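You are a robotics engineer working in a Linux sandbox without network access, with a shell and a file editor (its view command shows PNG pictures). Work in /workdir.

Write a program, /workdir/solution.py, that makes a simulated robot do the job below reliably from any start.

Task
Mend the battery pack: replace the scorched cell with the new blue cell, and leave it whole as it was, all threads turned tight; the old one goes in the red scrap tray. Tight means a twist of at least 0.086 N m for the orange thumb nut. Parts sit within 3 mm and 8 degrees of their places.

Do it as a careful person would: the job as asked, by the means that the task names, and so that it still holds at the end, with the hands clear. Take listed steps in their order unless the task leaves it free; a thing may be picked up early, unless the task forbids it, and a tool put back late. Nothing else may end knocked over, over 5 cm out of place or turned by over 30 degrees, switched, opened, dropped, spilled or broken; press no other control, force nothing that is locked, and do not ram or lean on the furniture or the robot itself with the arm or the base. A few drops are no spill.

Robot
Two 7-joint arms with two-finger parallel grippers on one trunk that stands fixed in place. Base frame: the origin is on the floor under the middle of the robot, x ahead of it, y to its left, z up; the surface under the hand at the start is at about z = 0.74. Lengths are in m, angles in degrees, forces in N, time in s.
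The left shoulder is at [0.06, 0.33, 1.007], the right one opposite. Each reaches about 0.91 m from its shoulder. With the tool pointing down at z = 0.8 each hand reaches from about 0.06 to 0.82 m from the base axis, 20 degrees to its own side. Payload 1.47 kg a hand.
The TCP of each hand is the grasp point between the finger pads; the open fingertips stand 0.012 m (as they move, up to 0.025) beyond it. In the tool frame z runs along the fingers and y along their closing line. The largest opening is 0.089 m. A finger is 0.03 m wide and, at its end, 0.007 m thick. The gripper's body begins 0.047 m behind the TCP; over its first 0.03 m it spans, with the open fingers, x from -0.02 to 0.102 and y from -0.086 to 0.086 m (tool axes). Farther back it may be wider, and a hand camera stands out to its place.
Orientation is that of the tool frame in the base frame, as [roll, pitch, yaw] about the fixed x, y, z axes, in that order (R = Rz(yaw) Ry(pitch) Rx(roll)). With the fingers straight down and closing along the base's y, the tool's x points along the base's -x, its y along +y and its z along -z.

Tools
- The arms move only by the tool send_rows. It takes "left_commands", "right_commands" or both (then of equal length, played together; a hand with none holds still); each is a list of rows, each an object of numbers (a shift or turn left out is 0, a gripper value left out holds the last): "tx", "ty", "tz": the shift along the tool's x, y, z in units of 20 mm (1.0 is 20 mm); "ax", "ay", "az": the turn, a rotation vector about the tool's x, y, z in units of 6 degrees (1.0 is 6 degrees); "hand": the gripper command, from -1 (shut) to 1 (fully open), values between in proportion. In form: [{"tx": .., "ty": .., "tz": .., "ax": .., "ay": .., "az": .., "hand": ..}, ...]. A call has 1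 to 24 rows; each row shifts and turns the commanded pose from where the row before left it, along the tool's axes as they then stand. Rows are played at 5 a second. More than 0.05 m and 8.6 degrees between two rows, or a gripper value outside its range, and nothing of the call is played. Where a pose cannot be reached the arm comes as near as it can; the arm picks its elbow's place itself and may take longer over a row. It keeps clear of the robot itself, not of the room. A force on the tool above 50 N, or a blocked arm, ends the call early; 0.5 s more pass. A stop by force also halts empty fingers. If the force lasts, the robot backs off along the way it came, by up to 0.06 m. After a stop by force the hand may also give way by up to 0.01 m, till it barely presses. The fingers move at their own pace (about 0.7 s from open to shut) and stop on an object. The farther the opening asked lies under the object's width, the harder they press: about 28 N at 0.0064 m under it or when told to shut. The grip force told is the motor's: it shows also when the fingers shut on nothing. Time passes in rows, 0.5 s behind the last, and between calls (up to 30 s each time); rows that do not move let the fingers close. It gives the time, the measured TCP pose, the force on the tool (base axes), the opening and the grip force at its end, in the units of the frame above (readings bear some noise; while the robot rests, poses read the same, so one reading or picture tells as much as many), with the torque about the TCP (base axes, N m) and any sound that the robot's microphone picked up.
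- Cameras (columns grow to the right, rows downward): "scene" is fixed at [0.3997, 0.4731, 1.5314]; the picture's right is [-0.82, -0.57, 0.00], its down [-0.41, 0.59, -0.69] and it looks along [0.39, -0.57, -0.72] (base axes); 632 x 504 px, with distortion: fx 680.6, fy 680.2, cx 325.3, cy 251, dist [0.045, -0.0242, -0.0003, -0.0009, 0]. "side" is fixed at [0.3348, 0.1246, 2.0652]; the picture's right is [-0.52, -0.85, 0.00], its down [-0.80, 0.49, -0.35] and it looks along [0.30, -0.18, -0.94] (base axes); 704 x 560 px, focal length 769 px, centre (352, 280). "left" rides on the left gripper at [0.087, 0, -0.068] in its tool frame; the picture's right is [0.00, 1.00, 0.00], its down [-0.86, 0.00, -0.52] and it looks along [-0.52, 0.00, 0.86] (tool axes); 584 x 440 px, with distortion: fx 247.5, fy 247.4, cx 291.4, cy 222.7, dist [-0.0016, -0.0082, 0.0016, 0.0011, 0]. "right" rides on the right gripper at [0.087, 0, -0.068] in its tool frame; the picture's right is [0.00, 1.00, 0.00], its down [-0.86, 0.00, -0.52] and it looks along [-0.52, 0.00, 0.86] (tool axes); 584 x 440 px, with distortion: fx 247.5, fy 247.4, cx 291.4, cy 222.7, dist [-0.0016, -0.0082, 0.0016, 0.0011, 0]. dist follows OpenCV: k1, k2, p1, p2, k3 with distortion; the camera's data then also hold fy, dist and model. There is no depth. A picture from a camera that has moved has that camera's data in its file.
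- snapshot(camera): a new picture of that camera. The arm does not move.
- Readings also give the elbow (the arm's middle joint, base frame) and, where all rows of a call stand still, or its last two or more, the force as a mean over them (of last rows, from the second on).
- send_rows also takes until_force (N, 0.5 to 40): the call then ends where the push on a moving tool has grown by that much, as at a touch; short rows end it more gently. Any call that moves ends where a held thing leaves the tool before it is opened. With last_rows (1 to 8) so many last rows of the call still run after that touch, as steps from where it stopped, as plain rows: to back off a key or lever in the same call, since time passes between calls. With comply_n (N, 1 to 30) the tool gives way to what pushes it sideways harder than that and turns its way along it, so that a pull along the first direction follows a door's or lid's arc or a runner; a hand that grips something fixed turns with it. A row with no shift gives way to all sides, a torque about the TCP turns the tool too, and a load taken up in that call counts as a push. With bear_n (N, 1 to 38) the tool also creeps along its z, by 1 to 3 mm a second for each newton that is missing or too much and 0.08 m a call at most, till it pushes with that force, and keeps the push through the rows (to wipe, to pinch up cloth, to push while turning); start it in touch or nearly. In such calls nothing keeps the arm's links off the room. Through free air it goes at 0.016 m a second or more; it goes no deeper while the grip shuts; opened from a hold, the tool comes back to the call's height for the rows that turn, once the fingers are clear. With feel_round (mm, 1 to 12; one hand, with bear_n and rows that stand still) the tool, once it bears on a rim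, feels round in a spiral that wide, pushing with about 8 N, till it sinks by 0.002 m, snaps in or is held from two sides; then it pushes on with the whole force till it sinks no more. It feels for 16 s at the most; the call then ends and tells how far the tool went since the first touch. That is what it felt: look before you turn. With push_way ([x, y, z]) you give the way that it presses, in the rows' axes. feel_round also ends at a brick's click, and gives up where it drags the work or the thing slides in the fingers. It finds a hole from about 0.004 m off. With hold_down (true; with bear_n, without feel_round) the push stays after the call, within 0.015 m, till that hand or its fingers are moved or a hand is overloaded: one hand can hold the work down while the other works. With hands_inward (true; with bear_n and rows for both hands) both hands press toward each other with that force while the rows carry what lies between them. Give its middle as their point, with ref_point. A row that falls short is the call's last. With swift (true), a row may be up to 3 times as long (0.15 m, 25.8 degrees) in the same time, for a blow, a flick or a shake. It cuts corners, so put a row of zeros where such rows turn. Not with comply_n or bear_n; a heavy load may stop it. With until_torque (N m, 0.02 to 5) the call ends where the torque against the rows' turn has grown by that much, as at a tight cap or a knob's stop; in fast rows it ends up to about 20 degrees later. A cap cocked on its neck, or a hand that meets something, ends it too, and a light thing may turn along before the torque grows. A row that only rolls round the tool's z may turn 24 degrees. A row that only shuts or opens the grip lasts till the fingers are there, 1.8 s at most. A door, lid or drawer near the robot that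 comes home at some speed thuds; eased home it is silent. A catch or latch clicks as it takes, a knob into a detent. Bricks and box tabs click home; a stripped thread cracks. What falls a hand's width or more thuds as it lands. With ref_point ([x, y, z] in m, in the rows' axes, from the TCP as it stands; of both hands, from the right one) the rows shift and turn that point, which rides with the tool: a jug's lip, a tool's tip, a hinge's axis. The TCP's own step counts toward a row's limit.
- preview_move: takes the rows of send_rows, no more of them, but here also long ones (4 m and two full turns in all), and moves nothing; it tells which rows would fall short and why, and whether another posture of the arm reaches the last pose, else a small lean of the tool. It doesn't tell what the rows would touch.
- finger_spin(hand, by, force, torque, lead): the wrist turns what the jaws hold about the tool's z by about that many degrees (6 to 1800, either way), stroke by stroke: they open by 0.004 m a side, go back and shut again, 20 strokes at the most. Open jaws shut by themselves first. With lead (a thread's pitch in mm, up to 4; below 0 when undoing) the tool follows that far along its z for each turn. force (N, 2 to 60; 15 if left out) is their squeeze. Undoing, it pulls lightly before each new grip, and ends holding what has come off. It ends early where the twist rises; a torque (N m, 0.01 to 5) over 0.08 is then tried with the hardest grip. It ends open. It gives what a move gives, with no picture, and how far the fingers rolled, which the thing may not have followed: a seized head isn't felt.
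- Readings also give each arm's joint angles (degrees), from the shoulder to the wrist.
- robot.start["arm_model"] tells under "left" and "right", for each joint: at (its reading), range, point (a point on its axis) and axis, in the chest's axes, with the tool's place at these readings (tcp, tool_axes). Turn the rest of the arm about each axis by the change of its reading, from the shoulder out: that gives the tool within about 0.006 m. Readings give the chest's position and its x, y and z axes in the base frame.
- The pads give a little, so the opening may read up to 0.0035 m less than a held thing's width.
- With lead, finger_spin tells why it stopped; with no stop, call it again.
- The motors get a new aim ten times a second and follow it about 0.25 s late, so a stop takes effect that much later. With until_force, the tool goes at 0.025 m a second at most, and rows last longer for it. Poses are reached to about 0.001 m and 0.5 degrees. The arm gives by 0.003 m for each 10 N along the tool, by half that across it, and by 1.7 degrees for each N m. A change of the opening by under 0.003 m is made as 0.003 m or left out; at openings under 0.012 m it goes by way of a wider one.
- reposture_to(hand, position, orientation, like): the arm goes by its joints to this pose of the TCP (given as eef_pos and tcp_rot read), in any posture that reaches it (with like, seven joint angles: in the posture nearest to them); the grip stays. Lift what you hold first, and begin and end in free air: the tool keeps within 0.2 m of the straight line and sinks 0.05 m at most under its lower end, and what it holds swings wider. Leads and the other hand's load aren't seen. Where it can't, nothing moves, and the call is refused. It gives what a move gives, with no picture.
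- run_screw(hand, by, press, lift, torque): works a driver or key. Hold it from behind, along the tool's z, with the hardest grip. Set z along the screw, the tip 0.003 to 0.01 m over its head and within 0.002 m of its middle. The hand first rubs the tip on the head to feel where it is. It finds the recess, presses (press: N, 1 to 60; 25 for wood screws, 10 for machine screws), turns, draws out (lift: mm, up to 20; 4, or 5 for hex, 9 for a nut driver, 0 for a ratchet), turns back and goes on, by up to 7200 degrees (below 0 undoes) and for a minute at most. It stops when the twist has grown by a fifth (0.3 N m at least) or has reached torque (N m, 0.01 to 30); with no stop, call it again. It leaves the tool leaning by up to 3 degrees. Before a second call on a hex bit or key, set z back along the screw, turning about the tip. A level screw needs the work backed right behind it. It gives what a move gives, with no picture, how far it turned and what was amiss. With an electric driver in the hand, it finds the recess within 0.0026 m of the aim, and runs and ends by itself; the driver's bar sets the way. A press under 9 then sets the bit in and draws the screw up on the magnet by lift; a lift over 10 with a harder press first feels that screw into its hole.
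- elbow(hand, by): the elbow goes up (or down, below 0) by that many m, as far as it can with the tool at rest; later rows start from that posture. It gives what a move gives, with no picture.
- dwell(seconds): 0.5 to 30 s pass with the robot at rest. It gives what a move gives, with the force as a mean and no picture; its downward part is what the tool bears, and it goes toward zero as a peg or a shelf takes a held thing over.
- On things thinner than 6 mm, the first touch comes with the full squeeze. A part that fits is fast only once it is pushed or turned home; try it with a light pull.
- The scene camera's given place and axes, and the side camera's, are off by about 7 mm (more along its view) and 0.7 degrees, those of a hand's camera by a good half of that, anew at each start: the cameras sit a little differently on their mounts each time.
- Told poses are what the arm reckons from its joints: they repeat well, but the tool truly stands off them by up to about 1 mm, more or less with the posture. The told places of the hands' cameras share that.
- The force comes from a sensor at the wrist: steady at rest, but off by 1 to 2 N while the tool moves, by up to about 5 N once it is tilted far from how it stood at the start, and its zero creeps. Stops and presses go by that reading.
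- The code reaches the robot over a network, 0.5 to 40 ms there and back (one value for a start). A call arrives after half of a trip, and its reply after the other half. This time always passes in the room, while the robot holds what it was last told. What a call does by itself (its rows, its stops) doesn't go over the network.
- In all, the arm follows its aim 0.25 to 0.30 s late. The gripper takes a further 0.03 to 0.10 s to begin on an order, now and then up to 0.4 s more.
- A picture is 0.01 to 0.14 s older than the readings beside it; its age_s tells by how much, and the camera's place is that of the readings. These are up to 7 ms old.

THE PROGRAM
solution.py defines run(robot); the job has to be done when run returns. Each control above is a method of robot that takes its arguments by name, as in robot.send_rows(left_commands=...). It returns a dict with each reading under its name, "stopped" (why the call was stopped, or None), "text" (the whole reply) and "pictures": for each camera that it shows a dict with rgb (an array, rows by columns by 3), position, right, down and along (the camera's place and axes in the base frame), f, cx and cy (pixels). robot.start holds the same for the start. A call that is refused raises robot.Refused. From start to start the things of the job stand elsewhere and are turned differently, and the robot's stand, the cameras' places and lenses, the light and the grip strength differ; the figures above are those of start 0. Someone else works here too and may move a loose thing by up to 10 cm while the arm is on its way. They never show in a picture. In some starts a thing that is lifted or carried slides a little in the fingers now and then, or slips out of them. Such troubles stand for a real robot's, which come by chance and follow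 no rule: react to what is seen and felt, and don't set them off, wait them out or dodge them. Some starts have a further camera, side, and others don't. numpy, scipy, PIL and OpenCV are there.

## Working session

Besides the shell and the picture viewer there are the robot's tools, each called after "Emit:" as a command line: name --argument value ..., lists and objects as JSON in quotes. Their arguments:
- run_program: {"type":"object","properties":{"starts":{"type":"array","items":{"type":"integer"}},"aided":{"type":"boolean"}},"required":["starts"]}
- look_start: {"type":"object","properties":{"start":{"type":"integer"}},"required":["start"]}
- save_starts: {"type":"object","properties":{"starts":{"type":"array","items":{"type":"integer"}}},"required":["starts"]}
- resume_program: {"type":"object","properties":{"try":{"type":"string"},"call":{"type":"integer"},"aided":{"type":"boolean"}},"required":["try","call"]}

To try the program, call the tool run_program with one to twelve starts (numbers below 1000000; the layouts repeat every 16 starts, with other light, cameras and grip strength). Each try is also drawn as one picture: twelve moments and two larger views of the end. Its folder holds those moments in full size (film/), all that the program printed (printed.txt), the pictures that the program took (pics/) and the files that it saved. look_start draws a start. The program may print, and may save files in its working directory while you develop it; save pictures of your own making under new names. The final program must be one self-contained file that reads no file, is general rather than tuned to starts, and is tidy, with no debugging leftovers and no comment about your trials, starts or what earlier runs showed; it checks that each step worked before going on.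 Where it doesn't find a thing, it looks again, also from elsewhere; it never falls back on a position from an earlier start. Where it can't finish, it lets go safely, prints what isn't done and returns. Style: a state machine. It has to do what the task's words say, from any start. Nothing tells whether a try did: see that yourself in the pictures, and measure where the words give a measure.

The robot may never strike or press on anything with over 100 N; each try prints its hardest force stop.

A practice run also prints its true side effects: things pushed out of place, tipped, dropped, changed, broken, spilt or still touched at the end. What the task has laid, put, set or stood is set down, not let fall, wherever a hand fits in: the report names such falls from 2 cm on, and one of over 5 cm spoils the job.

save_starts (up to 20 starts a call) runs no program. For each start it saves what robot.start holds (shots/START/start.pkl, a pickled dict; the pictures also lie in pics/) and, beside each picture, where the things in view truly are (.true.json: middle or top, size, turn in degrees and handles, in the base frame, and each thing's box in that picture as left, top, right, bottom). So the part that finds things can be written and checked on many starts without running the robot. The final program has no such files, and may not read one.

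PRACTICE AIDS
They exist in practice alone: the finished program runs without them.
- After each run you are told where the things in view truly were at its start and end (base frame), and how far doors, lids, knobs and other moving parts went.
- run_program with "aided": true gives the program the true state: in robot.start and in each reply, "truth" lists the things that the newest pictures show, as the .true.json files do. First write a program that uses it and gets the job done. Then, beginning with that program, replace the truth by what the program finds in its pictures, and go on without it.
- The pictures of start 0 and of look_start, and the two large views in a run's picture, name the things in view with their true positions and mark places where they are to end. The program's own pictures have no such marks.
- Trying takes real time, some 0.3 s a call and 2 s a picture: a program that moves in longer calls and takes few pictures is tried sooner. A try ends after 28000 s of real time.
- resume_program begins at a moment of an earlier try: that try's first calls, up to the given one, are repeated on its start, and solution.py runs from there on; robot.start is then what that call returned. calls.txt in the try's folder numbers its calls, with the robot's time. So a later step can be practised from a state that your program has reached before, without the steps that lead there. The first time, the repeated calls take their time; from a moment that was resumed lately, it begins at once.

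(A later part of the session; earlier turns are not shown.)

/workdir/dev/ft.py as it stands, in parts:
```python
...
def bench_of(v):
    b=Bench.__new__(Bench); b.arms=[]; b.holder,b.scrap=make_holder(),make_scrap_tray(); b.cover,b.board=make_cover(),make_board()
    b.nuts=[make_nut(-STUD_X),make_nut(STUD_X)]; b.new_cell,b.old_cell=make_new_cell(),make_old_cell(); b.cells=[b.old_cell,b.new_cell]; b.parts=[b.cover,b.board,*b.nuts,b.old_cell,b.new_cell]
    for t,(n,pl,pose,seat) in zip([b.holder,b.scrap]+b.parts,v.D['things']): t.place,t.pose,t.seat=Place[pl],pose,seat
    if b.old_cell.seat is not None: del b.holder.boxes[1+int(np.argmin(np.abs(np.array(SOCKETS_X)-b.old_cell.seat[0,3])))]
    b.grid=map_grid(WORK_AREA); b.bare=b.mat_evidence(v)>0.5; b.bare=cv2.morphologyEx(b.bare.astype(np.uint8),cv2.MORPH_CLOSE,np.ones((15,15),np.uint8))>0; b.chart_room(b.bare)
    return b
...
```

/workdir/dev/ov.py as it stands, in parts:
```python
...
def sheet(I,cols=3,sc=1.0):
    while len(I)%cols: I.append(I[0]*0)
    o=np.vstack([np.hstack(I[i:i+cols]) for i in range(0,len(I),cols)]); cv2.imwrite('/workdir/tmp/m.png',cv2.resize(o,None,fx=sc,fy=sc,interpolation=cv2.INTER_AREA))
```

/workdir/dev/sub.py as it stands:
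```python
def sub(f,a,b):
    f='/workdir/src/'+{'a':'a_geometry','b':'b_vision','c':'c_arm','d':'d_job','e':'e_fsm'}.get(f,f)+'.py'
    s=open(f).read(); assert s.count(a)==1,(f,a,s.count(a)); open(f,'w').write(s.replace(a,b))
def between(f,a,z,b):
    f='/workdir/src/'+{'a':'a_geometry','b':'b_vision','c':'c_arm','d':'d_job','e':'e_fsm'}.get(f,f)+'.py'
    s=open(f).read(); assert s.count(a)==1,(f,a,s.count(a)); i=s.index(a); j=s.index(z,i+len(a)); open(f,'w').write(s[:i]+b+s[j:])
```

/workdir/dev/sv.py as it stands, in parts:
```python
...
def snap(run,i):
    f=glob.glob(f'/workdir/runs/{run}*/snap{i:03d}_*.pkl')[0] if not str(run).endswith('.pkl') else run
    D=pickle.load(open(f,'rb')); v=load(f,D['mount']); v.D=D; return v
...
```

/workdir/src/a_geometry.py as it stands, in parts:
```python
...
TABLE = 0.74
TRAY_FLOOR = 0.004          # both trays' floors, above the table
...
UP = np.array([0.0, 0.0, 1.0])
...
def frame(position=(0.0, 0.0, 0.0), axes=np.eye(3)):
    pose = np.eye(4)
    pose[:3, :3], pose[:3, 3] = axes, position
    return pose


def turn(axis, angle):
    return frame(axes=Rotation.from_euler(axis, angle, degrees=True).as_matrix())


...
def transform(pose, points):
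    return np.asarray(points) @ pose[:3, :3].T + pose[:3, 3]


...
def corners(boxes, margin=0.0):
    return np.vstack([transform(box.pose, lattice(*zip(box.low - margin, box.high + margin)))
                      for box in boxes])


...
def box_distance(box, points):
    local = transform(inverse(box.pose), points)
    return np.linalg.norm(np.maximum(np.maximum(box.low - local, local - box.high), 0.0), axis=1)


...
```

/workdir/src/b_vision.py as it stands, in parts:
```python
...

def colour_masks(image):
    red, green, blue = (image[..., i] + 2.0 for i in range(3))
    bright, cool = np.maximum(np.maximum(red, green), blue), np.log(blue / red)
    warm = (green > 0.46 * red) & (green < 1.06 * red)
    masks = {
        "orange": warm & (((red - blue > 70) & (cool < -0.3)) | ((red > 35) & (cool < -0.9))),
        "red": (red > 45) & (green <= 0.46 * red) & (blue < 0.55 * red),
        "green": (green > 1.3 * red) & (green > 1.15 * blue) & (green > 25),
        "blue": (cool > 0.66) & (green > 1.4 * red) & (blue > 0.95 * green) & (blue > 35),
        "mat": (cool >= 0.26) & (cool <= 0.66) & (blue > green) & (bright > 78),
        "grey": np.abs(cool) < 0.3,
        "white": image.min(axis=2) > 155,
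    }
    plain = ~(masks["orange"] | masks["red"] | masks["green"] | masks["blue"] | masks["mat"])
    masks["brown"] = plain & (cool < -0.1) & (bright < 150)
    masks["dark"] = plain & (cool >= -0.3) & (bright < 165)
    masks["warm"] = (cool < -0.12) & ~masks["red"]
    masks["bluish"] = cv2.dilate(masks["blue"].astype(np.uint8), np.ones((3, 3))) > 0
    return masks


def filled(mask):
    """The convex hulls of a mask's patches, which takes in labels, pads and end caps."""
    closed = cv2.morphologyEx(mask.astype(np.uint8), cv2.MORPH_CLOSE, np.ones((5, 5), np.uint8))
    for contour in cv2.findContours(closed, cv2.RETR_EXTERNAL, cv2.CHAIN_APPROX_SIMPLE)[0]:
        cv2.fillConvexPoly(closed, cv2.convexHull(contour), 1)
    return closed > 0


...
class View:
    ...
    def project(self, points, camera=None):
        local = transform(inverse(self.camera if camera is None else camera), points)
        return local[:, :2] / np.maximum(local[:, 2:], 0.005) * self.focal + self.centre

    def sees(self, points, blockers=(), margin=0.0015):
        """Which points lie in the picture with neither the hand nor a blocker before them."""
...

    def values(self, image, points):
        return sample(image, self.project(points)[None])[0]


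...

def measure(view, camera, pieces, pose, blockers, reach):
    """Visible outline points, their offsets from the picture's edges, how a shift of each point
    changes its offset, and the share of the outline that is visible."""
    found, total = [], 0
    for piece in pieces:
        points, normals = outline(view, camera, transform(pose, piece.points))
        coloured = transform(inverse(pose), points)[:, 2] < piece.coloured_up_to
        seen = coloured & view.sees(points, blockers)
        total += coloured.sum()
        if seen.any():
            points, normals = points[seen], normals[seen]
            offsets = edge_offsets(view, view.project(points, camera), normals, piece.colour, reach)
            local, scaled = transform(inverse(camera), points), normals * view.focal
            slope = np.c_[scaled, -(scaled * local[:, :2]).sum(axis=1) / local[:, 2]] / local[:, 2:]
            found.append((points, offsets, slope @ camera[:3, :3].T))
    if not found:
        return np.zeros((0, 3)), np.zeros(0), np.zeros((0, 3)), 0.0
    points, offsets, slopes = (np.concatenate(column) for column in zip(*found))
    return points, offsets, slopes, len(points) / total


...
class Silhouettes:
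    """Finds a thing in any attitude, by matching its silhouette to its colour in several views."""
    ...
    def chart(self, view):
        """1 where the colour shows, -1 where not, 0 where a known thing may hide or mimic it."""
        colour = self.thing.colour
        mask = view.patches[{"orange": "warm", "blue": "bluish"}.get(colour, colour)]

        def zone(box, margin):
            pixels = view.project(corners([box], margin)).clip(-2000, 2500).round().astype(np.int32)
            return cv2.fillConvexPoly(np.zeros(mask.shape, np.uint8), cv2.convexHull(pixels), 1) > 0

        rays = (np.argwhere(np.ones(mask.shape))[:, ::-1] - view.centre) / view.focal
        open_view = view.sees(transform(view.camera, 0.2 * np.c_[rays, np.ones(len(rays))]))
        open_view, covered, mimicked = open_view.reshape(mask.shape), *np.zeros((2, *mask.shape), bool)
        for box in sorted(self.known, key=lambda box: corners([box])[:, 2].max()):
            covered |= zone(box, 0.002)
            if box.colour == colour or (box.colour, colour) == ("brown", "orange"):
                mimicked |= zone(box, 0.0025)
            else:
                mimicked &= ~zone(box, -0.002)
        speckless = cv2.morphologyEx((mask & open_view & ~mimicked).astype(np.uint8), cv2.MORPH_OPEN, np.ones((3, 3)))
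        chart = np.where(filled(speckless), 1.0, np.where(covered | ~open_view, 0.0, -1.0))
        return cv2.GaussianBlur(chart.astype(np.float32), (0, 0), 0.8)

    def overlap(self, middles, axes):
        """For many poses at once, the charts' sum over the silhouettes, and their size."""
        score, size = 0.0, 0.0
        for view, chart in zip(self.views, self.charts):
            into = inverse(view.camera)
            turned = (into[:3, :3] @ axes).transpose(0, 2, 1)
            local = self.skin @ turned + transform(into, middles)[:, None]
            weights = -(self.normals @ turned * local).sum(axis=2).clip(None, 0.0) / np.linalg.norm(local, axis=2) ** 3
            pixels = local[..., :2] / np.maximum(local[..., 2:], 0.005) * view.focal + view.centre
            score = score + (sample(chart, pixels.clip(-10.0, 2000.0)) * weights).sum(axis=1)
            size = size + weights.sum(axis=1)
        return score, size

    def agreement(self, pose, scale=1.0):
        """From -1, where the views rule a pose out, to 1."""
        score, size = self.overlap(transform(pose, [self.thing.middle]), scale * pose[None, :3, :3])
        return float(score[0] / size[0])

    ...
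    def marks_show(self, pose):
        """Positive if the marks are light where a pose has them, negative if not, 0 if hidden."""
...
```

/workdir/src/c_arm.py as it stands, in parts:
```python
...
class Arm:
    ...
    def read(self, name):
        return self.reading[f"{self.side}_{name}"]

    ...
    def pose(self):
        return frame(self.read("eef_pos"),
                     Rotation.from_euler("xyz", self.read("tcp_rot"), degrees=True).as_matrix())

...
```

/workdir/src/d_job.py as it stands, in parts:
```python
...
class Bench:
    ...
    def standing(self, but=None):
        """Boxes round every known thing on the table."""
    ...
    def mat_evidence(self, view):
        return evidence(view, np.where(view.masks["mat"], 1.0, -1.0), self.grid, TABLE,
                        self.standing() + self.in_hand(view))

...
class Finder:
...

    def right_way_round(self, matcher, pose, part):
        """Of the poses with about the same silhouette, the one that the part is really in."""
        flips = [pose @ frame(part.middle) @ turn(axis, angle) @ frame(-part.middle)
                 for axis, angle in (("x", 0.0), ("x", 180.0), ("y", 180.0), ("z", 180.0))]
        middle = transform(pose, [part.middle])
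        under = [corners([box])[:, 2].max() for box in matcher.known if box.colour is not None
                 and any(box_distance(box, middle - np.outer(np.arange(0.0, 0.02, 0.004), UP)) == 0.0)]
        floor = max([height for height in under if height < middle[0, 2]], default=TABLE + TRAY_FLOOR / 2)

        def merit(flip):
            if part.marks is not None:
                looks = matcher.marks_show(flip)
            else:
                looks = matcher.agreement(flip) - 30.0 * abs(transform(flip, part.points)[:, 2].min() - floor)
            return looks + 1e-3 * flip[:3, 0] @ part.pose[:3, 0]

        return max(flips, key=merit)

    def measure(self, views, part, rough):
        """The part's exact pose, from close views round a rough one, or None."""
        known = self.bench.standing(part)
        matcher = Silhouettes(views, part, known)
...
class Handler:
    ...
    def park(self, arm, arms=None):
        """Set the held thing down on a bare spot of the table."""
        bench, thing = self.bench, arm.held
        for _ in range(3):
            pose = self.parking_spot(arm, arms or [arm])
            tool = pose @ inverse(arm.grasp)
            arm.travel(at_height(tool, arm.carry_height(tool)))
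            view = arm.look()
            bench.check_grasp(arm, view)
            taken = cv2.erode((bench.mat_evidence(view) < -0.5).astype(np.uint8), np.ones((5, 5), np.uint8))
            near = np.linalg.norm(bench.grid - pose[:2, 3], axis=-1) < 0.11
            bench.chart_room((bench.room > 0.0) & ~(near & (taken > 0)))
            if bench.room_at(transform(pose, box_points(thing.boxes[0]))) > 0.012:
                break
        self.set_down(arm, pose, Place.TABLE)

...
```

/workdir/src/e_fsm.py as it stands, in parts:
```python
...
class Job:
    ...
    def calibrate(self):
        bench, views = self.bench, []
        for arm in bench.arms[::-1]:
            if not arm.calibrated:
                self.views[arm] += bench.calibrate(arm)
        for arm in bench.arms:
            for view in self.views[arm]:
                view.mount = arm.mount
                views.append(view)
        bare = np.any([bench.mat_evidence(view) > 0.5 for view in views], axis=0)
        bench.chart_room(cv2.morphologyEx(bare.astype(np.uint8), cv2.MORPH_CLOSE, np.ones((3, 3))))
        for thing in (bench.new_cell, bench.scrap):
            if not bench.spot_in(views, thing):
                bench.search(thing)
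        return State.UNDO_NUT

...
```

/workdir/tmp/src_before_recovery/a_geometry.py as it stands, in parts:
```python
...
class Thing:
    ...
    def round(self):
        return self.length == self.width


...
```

```bash
cd /workdir; grep -E "DROP|cand cover|FOUND cover|SNAP.*look_round" runs/035_start47/log.txt | awk '/DROP cover/{f=1} f' | head -32 | cut -c1-150 | awk '/SNAP/{printf "%s ", $3; next} {print}'; echo; grep -E "DROP|slipped|cand cover|FOUND cover|SNAP.*look_round" runs/035_start44/log.txt | awk '/DROP cover/{f=1} f' | head -90 | cut -c1-150 | awk '/SNAP/{printf "%s ", $3; next} {print}'
```

```text
>>>> DROP cover f 0.12 pitch 20
96 97 98 99    cand cover mid [606. 128. 783.] err [234.44  84.2   23.64] tilt 8 true tilt 90
100 101 102 103    FOUND cover None
112 113 114 115    cand cover mid [604. 134. 795.] err [232.42  90.06  35.54] tilt 172 true tilt 90
116 117 118 119    FOUND cover None
128 129 130 131    cand cover mid [609. 137. 794.] err [237.26  93.1   34.53] tilt 16 true tilt 90
132 133 134 135    FOUND cover None
144 
>>>> DROP cover f 0.91 pitch 20
!!!! SETBACK the cover slipped out of the fingers
119 120 121 122    cand cover mid [ 315. -115.  811.] err [11.65 -3.12 51.91] tilt 135 true tilt 90
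   cand cover mid [542. 111. 766.] err [239.31 222.78   7.13] tilt 120 true tilt 90
123 124 125 126    FOUND cover None
127 128 129 130    FOUND cover None
   cand cover mid [ 303. -105.  822.] err [-0.03  7.09 63.35] tilt 146 true tilt 90
   cand cover mid [ 824. -150.  786.] err [520.97 -37.59  26.93] tilt 47 true tilt 90
139 140 141 142    FOUND cover None
143 144 145 146    FOUND cover None
147 148 149 150    cand cover mid [543.  67. 791.] err [239.67 179.15  32.42] tilt 87 true tilt 90
151 152 153 154    FOUND cover None
   cand cover mid [571. 189. 787.] err [268.1  301.37  28.44] tilt 112 true tilt 90
   cand cover mid [ 807. -113.  786.] err [503.61  -0.51  26.61] tilt 144 true tilt 90
163 164 165 166    FOUND cover None
167 168 169 170    FOUND cover None
171 172 173 174    cand cover mid [535. 118. 769.] err [231.87 230.4    9.61] tilt 89 true tilt 90
175 176 177 178    FOUND cover None
   cand cover mid [ 312. -117.  822.] err [ 9.39 -4.62 63.29] tilt 135 true tilt 90
   cand cover mid [ 805. -156.  796.] err [501.95 -44.34  36.93] tilt 104 true tilt 90
187 188 189 190    FOUND cover None
191 192 193 194    FOUND cover None
195 196 197 198    cand cover mid [534. 114. 769.] err [231.28 226.04  10.28] tilt 64 true tilt 90
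199 200 201 202    FOUND cover None
   cand cover mid [ 804. -141.  802.] err [500.94 -28.71  43.13] tilt 77 true tilt 90
211 212 213 214    FOUND cover None
```

```bash
cd /workdir; cat > tmp/a.py <<'E'
import sys; args=sys.argv[1:]; sys.argv=['x']
exec(open('/workdir/dev/ft.py').read().split("if __name__=='__main__':\n    n=")[0])
I=[]
for run,i in (('035_start47',96),('035_start44',119)):
    V=[snap(run,i+k) for k in range(4)]; b=bench_of(V[0]); m=Silhouettes(V,b.cover,b.standing(b.cover))
    for v,c in zip(V,m.charts):
        im=v.image[:,:,::-1].clip(0,255).astype(np.uint8).copy()
        cv2.drawContours(im,cv2.findContours((c>0.5).astype(np.uint8),cv2.RETR_LIST,cv2.CHAIN_APPROX_NONE)[0],-1,(255,0,255),1)
        cv2.drawContours(im,cv2.findContours(v.patches['dark'].astype(np.uint8),cv2.RETR_LIST,cv2.CHAIN_APPROX_NONE)[0],-1,(0,255,255),1)
        I.append(im)
sheet(I,4,0.75)
E
python tmp/a.py
```

```text
(no output)
```

View /workdir/tmp/m.png

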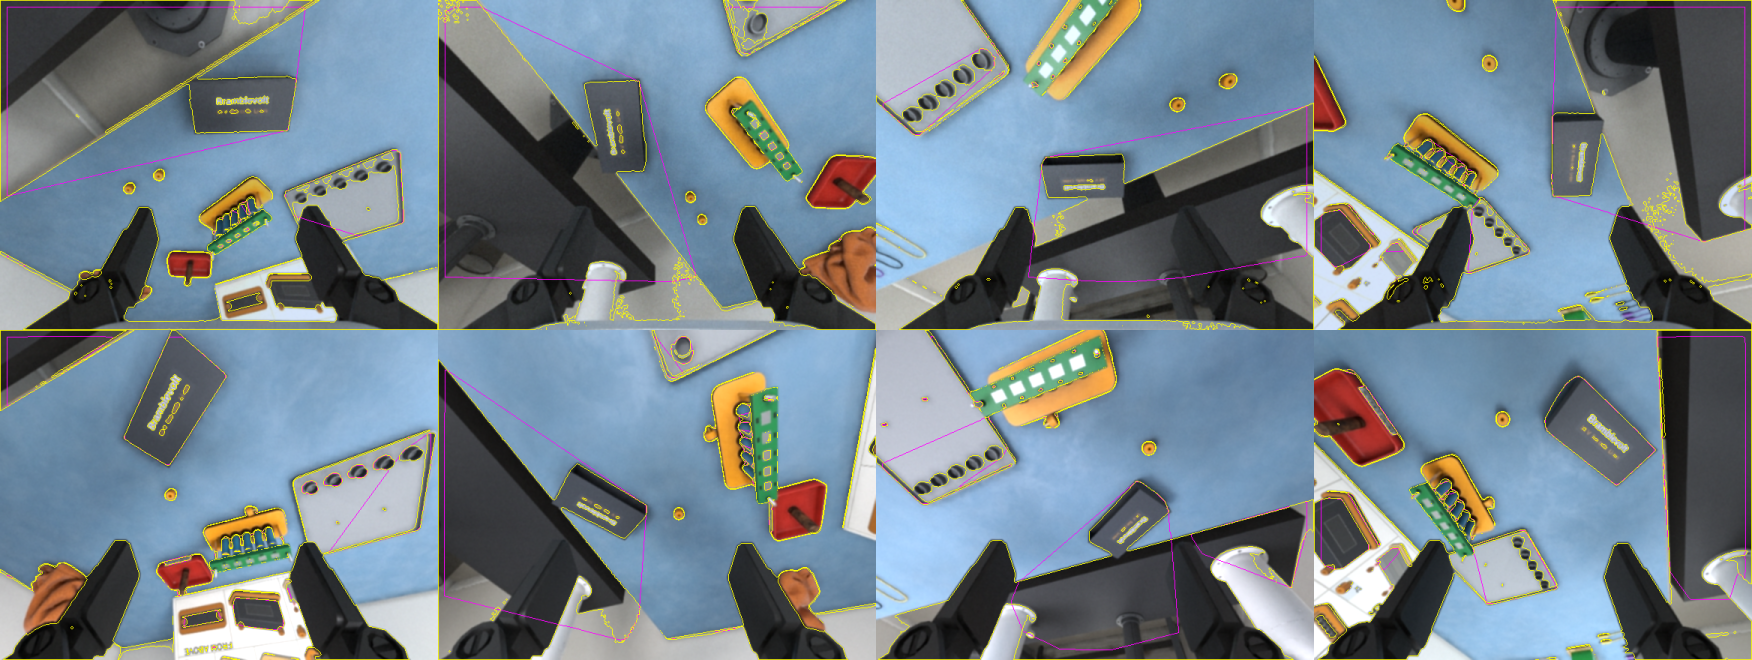

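```bash
cd /workdir; python - <<'E'
exec(open('/workdir/dev/sub.py').read())
between('b','        rays = (np.argwhere','    def overlap','''        rays = (np.argwhere(np.ones(mask.shape))[:, ::-1] - view.centre) / view.focal
        open_view = view.sees(transform(view.camera, 0.2 * np.c_[rays, np.ones(len(rays))]))
        open_view = open_view.reshape(mask.shape) & view.table_top()
        covered, mimicked = np.zeros((2, *mask.shape), bool)
        for box in sorted(self.known, key=lambda box: corners([box])[:, 2].max()):
            covered |= zone(box, 0.002)
            if box.colour == colour or (box.colour, colour) == ("brown", "orange"):
                mimicked |= zone(box, 0.0025)
            else:
                mimicked &= ~zone(box, -0.002)
        shows = morphed(mask & open_view & ~mimicked, cv2.MORPH_OPEN, 3)
        shows = morphed(shows, cv2.MORPH_CLOSE, 7) if colour == "dark" else filled(shows)
        chart = np.where(shows, 1.0, np.where(covered | ~open_view, 0.0, -1.0))
        return cv2.GaussianBlur(chart.astype(np.float32), (0, 0), 0.8)

''')
sub('b','''def filled(mask):
    """The convex hulls of a mask's patches, which takes in labels, pads and end caps."""
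    closed = cv2.morphologyEx(mask.astype(np.uint8), cv2.MORPH_CLOSE, np.ones((5, 5), np.uint8))
''','''def filled(mask):
    """The convex hulls of a mask's patches, which takes in labels, pads and end caps."""
    closed = morphed(mask, cv2.MORPH_CLOSE, 5).astype(np.uint8)
''')
sub('b','''def colour_masks(image):''','''def morphed(mask, operation, size):
    return cv2.morphologyEx(mask.astype(np.uint8), operation, np.ones((size, size), np.uint8)) > 0


def hull_mask(shape, pixels):
    corner_pixels = cv2.convexHull(pixels.clip(-2000, 2500).round().astype(np.int32))
    return cv2.fillConvexPoly(np.zeros(shape, np.uint8), corner_pixels, 1) > 0


def colour_masks(image):''')
sub('b','''cv2.dilate(masks["blue"].astype(np.uint8), np.ones((3, 3))) > 0''','''morphed(masks["blue"], cv2.MORPH_DILATE, 3)''')
sub('b','''            pixels = view.project(corners([box], margin)).clip(-2000, 2500).round().astype(np.int32)
            return cv2.fillConvexPoly(np.zeros(mask.shape, np.uint8), cv2.convexHull(pixels), 1) > 0
''','''            return hull_mask(mask.shape, view.project(corners([box], margin)))
''')
sub('b','''    def values(self, image, points):''','''    def table_top(self):
        """The part of the picture that the mat spans; the dark room begins beyond it."""
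        mat = morphed(self.masks["mat"], cv2.MORPH_OPEN, 13)
        if not mat.any():
            return ~mat
        return morphed(hull_mask(mat.shape, np.argwhere(mat)[:, ::-1]), cv2.MORPH_ERODE, 5)

    def values(self, image, points):''')
sub('e','''cv2.morphologyEx(bare.astype(np.uint8), cv2.MORPH_CLOSE, np.ones((3, 3)))''','morphed(bare, cv2.MORPH_CLOSE, 3)')
sub('d','''cv2.erode((bench.mat_evidence(view) < -0.5).astype(np.uint8), np.ones((5, 5), np.uint8))''','morphed(bench.mat_evidence(view) < -0.5, cv2.MORPH_ERODE, 5)')
sub('d','~(near & (taken > 0))','~(near & taken)')
between('d','    def right_way_round(','    def measure(','''    def right_way_round(self, matcher, pose, part):
        """Of the poses with about the same silhouette, the one that the part is really in.
        Where its two ends look alike, it is taken to point much as it did before."""
        def flipped(pose, axis):
            return pose @ frame(part.middle) @ turn(axis, 180.0) @ frame(-part.middle)

        middle = transform(pose, [part.middle])
        below = middle - np.outer(np.arange(0.0, 0.02, 0.004), UP)
        tops = [corners([box])[:, 2].max() for box in matcher.known
                if box.colour is not None and box_distance(box, below).min() == 0.0]
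        floor = max([top for top in tops if top < middle[0, 2]], default=TABLE + TRAY_FLOOR / 2)

        def merit(way):
            if part.marks is not None:
                return matcher.marks_show(way)
            return matcher.agreement(way) - 30.0 * abs(transform(way, part.points)[:, 2].min() - floor)

        best = max(pose, flipped(pose, "x"), key=merit)
        return best if best[:3, 0] @ part.pose[:3, 0] >= 0.0 else flipped(best, "z")

''')
E
python tmp/a.py; (for r in 035_start47 035_start45 035_start51 028_start17 028_start19; do python dev/ft.py $r 9; done > tmp/s1.txt 2>&1 &); for r in 035_start44 030 031_start30; do python dev/ft.py $r 9; done > tmp/s2.txt 2>&1; sleep 45; cat tmp/s1.txt tmp/s2.txt | cut -c1-150
```

```text
start47 44 scorched cell rough err [-0.3 -3.1  2.8] tilt 79/90 a0.40 g-0.12 | err [-2.2 -1.9  4. ] tilt 83/90 a0.42 g-0.13 10s
start47 48 scorched cell close(nothing there) None 0 0 0 9s
start47 55 scorched cell rough err [-1.4 -0.8 -0.7] tilt 95/90 a0.61 g-0.24 | err [-2.2 -1.2 -0.3] tilt 87/90 a0.61 g-0.27 14s
start47 59 scorched cell CLOSE ASKEW err [-0.5 -0.2  0.2] tilt 90/90 a0.62 3 92 86 87 6s
start47 80 contact board rough err [0.3 0.  1.8] tilt 19/0 a0.86 g-0.20 | err [-0.1  1.7  1.7] tilt 169/0 a0.86 g-0.10 8s
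start47 84 contact board CLOSE TABLE err [-0.2  0.5  0. ] tilt 0/0 a0.85 7 93 92 93 6s
start47 96 cover rough err [-3.5 -2.4  3.4] tilt 94/90 a0.84 g-0.02 | err [0.5 0.  7.7] tilt 102/90 a0.83 g-0.05 13s
start47 100 cover close(nothing there) ASKEW err [250.8  81.7 -39.8] tilt 158/90 a0.94 4 49 24 49 32 49 48 9 13s
start47 112 cover rough err [-1.  -0.3  0.4] tilt 88/90 a0.92 g0.03 | err [-1.5 -0.3  0.5] tilt 87/90 a0.92 g0.03 13s
start45 44 scorched cell rough err [-1.3 -1.1  2.5] tilt 86/90 a0.76 g-0.08 | err [-1.2 -1.4  3. ] tilt 85/90 a0.76 g-0.09 12s
start45 48 scorched cell CLOSE ASKEW err [ 0.7 -0.7  0.2] tilt 90/90 a0.76 3 70 71 79 8s
start45 53 scorched cell rough err [ 2.1 -2.9  2.4] tilt 86/90 a0.66 g-0.24 | err [ 2.1 -2.4  2.7] tilt 91/90 a0.66 g-0.22 14s
start45 57 scorched cell CLOSE ASKEW err [ 1.2 -1.3  0.2] tilt 90/90 a0.73 4 85 85 83 10s
start45 62 scorched cell rough err [ 2.3 -3.9  1.4] tilt 97/90 a0.68 g-0.18 | err [ 2.1 -3.5  2. ] tilt 94/90 a0.68 g-0.18 12s
start45 66 scorched cell CLOSE ASKEW err [ 1.3 -1.2  0.2] tilt 90/90 a0.79 3 82 84 85 9s
start45 71 scorched cell rough err [ 1.  -0.8  0.7] tilt 91/90 a0.66 g-0.29 | err [ 1.2 -0.5  1.6] tilt 85/90 a0.64 g-0.24 15s
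start45 75 scorched cell CLOSE ASKEW err [ 1.4 -1.1  0.2] tilt 90/90 a0.73 1 79 82 82 7s
start45 82 scorched cell rough err [ 1.1  1.  -0.2] tilt 98/90 a0.68 g-0.24 | err [0.2 0.6 0.3] tilt 93/90 a0.69 g-0.25 14s
start51 44 scorched cell rough err [ 0.7 -1.5 -1.8] tilt 99/97 a0.93 g0.30 | err [ 1.6 -2.9 -0.9] tilt 84/97 a0.89 g0.30 12s
start51 48 scorched cell CLOSE ASKEW err [ 1.6 -2.2  0.3] tilt 81/97 a0.85 9 79 79 0 7s
start51 69 contact board rough err [-2.3 -2.7  0.8] tilt 152/0 a0.84 g0.04 | err [-1.4 -2.7  1.5] tilt 151/0 a0.84 g0.04 9s
start51 73 contact board CLOSE TABLE err [ 0.1 -0.9  0. ] tilt 0/0 a0.88 11 90 92 95 5s
start51 85 cover rough err [ 2.  -3.7 -2.9] tilt 90/90 a0.93 g0.00 | err [ 2.1 -3.9 -2.4] tilt 91/90 a0.93 g-0.00 14s
start51 89 cover CLOSE ASKEW err [ 0.8 -1.1  0.5] tilt 90/90 a0.88 10 85 84 84 10s
start51 96 cover rough err [ 1.5 -6.3  1.1] tilt 96/90 a0.90 g-0.18 | err [ 2.1 -7.1  1.7] tilt 98/90 a0.89 g-0.19 11s
start51 100 cover CLOSE ASKEW err [ 0.2 -1.5  0.5] tilt 90/90 a0.89 5 89 89 89 10s
start51 107 cover rough err [ 1.  -0.9 -1.7] tilt 90/90 a0.92 g-0.14 | err [ 0.7 -2.4 -1.5] tilt 91/90 a0.92 g-0.15 17s
start17 31 cover rough err [-1.3 -2.  -3. ] tilt 90/90 a0.89 g-0.09 | err [-1.7 -1.7 -2.9] tilt 87/90 a0.90 g-0.07 15s
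start17 35 cover CLOSE ASKEW err [-0.2 -0.2  0.5] tilt 90/90 a0.90 13 93 93 94 10s
start17 40 cover rough err [ 0.3 -1.4 -0.5] tilt 179/0 a0.80 g-0.16 | err [ 0.3 -1.4  0.3] tilt 179/0 a0.79 g-0.16 16s
start17 44 cover CLOSE TABLE err [ 0.1 -0.1 -0.1] tilt 0/0 a0.95 10 86 86 85 12s
start17 51 contact board rough err [-0.5 -0.1  1.6] tilt 32/0 a0.84 g-0.22 | err [-0.2 -0.4  1.8] tilt 34/0 a0.84 g-0.22 11s
start17 55 contact board CLOSE TABLE err [-0.3  0.5  0.1] tilt 0/0 a0.84 8 86 86 88 8s
start17 60 contact board rough err [0.3 0.5 1.9] tilt 21/0 a0.78 g-0.14 | err [0.5 0.7 1.7] tilt 13/0 a0.76 g-0.14 7s
start17 64 contact board CLOSE TABLE err [-0.3 -0.3  0.1] tilt 0/0 a0.84 8 92 93 94 9s
start17 69 contact board rough err [-0.1 -1.4  2.6] tilt 162/0 a0.83 g-0.12 | err [-1.   2.   3.4] tilt 167/0 a0.81 g-0.15 10s
start44 44 scorched cell rough err [ 1.7 -1.7  2.4] tilt 76/90 a0.42 g-0.13 | err [ 1.9 -1.6  2.3] tilt 76/90 a0.42 g-0.13 14s
start44 48 scorched cell CLOSE ASKEW err [-0.1 -0.9  0.2] tilt 90/90 a0.80 8 90 90 90 7s
start44 53 scorched cell rough err [ 0.4 -1.7 -0.9] tilt 96/90 a0.69 g-0.18 | err [ 1.1 -1.9 -1. ] tilt 94/90 a0.68 g-0.20 13s
start44 57 scorched cell CLOSE ASKEW err [-0.4 -0.1  0.2] tilt 90/90 a0.77 7 93 93 95 7s
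start44 64 scorched cell rough err [-1.  -3.3  0.5] tilt 96/90 a0.62 g-0.19 | err [ 0.7 -0.6 -0.1] tilt 95/90 a0.63 g-0.19 15s
start44 68 scorched cell CLOSE ASKEW err [ 0.1 -1.7  0.2] tilt 90/90 a0.73 2 96 97 97 8s
start44 89 contact board rough err [3.3 0.7 2.6] tilt 162/0 a0.73 g-0.24 | err [-2.2 -0.8  3.2] tilt 155/0 a0.77 g-0.22 9s
start44 93 contact board CLOSE TABLE err [-0.   0.3  0. ] tilt 0/0 a0.84 10 85 85 87 7s
start44 109 cover rough err [-2.1 -2.6 -4.7] tilt 174/0 a0.92 g-0.20 | err [-2.2 -2.5 -4.1] tilt 175/0 a0.91 g-0.19 14s
   SEAT shows
start29 30 cover rough err [ 0.8  0.4 -3.8] tilt 4/0 a0.89 g-0.02 | err [-0.2 -1.3 -3.4] tilt 172/0 a0.87 g-0.03 13s
start29 34 cover CLOSE PACK err [-0.5 -0.3 -0.8] tilt 0/0 a0.88 6 89 90 33 9s
   SEAT shows
start29 40 cover rough err [ 0.3 -2.1 -2.4] tilt 171/5 a0.85 g-0.05 | err [-1.5  0.3 -1. ] tilt 174/5 a0.85 g-0.06 13s
start29 44 cover CLOSE ASKEW err [-0.3 -0.8 -1.1] tilt 5/5 a0.91 7 88 88 26 8s
   SEAT shows
start29 48 cover rough err [ 1.3  0.2 -2.1] tilt 4/5 a0.90 g0.06 | err [-1.   0.1 -1.1] tilt 7/5 a0.86 g0.07 13s
start29 52 cover CLOSE ASKEW err [-0.3 -0.9 -0.7] tilt 5/5 a0.88 5 91 91 20 8s
   SEAT shows
start29 62 contact board rough err [ 1.4  1.3 -1.2] tilt 171/0 a0.80 g-0.02 | err [-2.2 -4.7 -0.9] tilt 180/0 a0.79 g-0.04 11s
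start29 66 contact board CLOSE PACK err [-0.4 -0.7 -3.6] tilt 1/0 a0.90 6 52 54 51 52 52 53 0 11s
   SEAT shows
start29 72 contact board rough err [-0.4 -1.8 -1.3] tilt 178/0 a0.78 g0.00 | err [-0.3 -1.8 -1.5] tilt 178/0 a0.78 g0.01 9s
   SEAT shows
start30 30 cover rough err [-1.8  0.9 -2.5] tilt 173/7 a0.91 g0.05 | err [ 0.3  0.2 -2.8] tilt 172/7 a0.91 g0.05 12s
start30 34 cover CLOSE ASKEW err [-0.4  0.1 -0.8] tilt 6/5 a0.91 29 91 93 27 10s
   SEAT shows
start30 44 contact board rough err [ 1.3 -2.1 -0.2] tilt 6/0 a0.91 g0.12 | err [-0.2 -0.9 -0.1] tilt 2/0 a0.91 g0.12 9s
start30 48 contact board CLOSE ASKEW err [ 0.3  0.6 -2.1] tilt 2/0 a0.91 5 89 90 0 7s
   SEAT shows
start30 54 contact board rough err [-0.6  0.5 -1. ] tilt 176/0 a0.91 g0.14 | err [-0.5  0.7 -0.8] tilt 174/0 a0.91 g0.14 10s
start30 58 contact board CLOSE ASKEW err [ 0.6  0.8 -1.3] tilt 2/0 a0.93 6 85 86 0 10s
start30 71 scorched cell rough err [ 3.7 -4.7 -3.5] tilt 7/13 a0.47 g0.08 | err [-9.5  2.1  4.5] tilt 48/13 a0.29 g0.07 15s
start30 75 scorched cell CLOSE PACK err [ 0.4 -0.1 -0.3] tilt 12/13 a0.61 89 25 6s
start30 79 scorched cell rough err [ 6.6 -7.1 15.7] tilt 89/13 a0.23 g0.05 | err [ 6.4 -7.5 15.7] tilt 91/13 a0.23 g0.05 14s
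   SEAT shows
start30 30 cover rough err [ 0.3 -1.8 -5.7] tilt 10/0 a0.84 g-0.01 | err [ 0.1 -1.1 -2.3] tilt 174/0 a0.85 g0.02 17s
start30 34 cover CLOSE PACK err [-0.3  0.3 -0.7] tilt 0/0 a0.87 4 90 90 28 11s
   SEAT shows
start30 40 cover rough err [ 0.2  1.  -1.6] tilt 177/0 a0.84 g-0.06 | err [ 0.8  0.2 -1. ] tilt 176/0 a0.83 g-0.06 14s
start30 44 cover CLOSE PACK err [ 0.   0.  -0.7] tilt 0/0 a0.90 89 34 10s
   SEAT shows
start30 56 contact board rough err [ 1.1 -1.9  0.7] tilt 7/0 a0.90 g0.08 | err [-1.4  2.3  0.5] tilt 3/0 a0.89 g0.08 12s
start30 60 contact board CLOSE ASKEW err [ 0.5  0.8 -1.8] tilt 3/0 a0.91 4 87 87 0 9s
   SEAT shows
start30 73 scorched cell rough err [-15.9  11.   13.6] tilt 66/0 a0.30 g0.14 | err [-16.2  12.3  13.2] tilt 63/0 a0.32 g0.14 16s
start30 77 scorched cell CLOSE PACK err [0.4 1.  0.7] tilt 1/0 a0.49 67 37 7s
   SEAT shows
start30 83 scorched cell rough err [-1.5  1.9 19.3] tilt 100/0 a0.18 g0.08 | err [-1.9  1.8 19. ] tilt 99/0 a0.18 g0.09 13s
```

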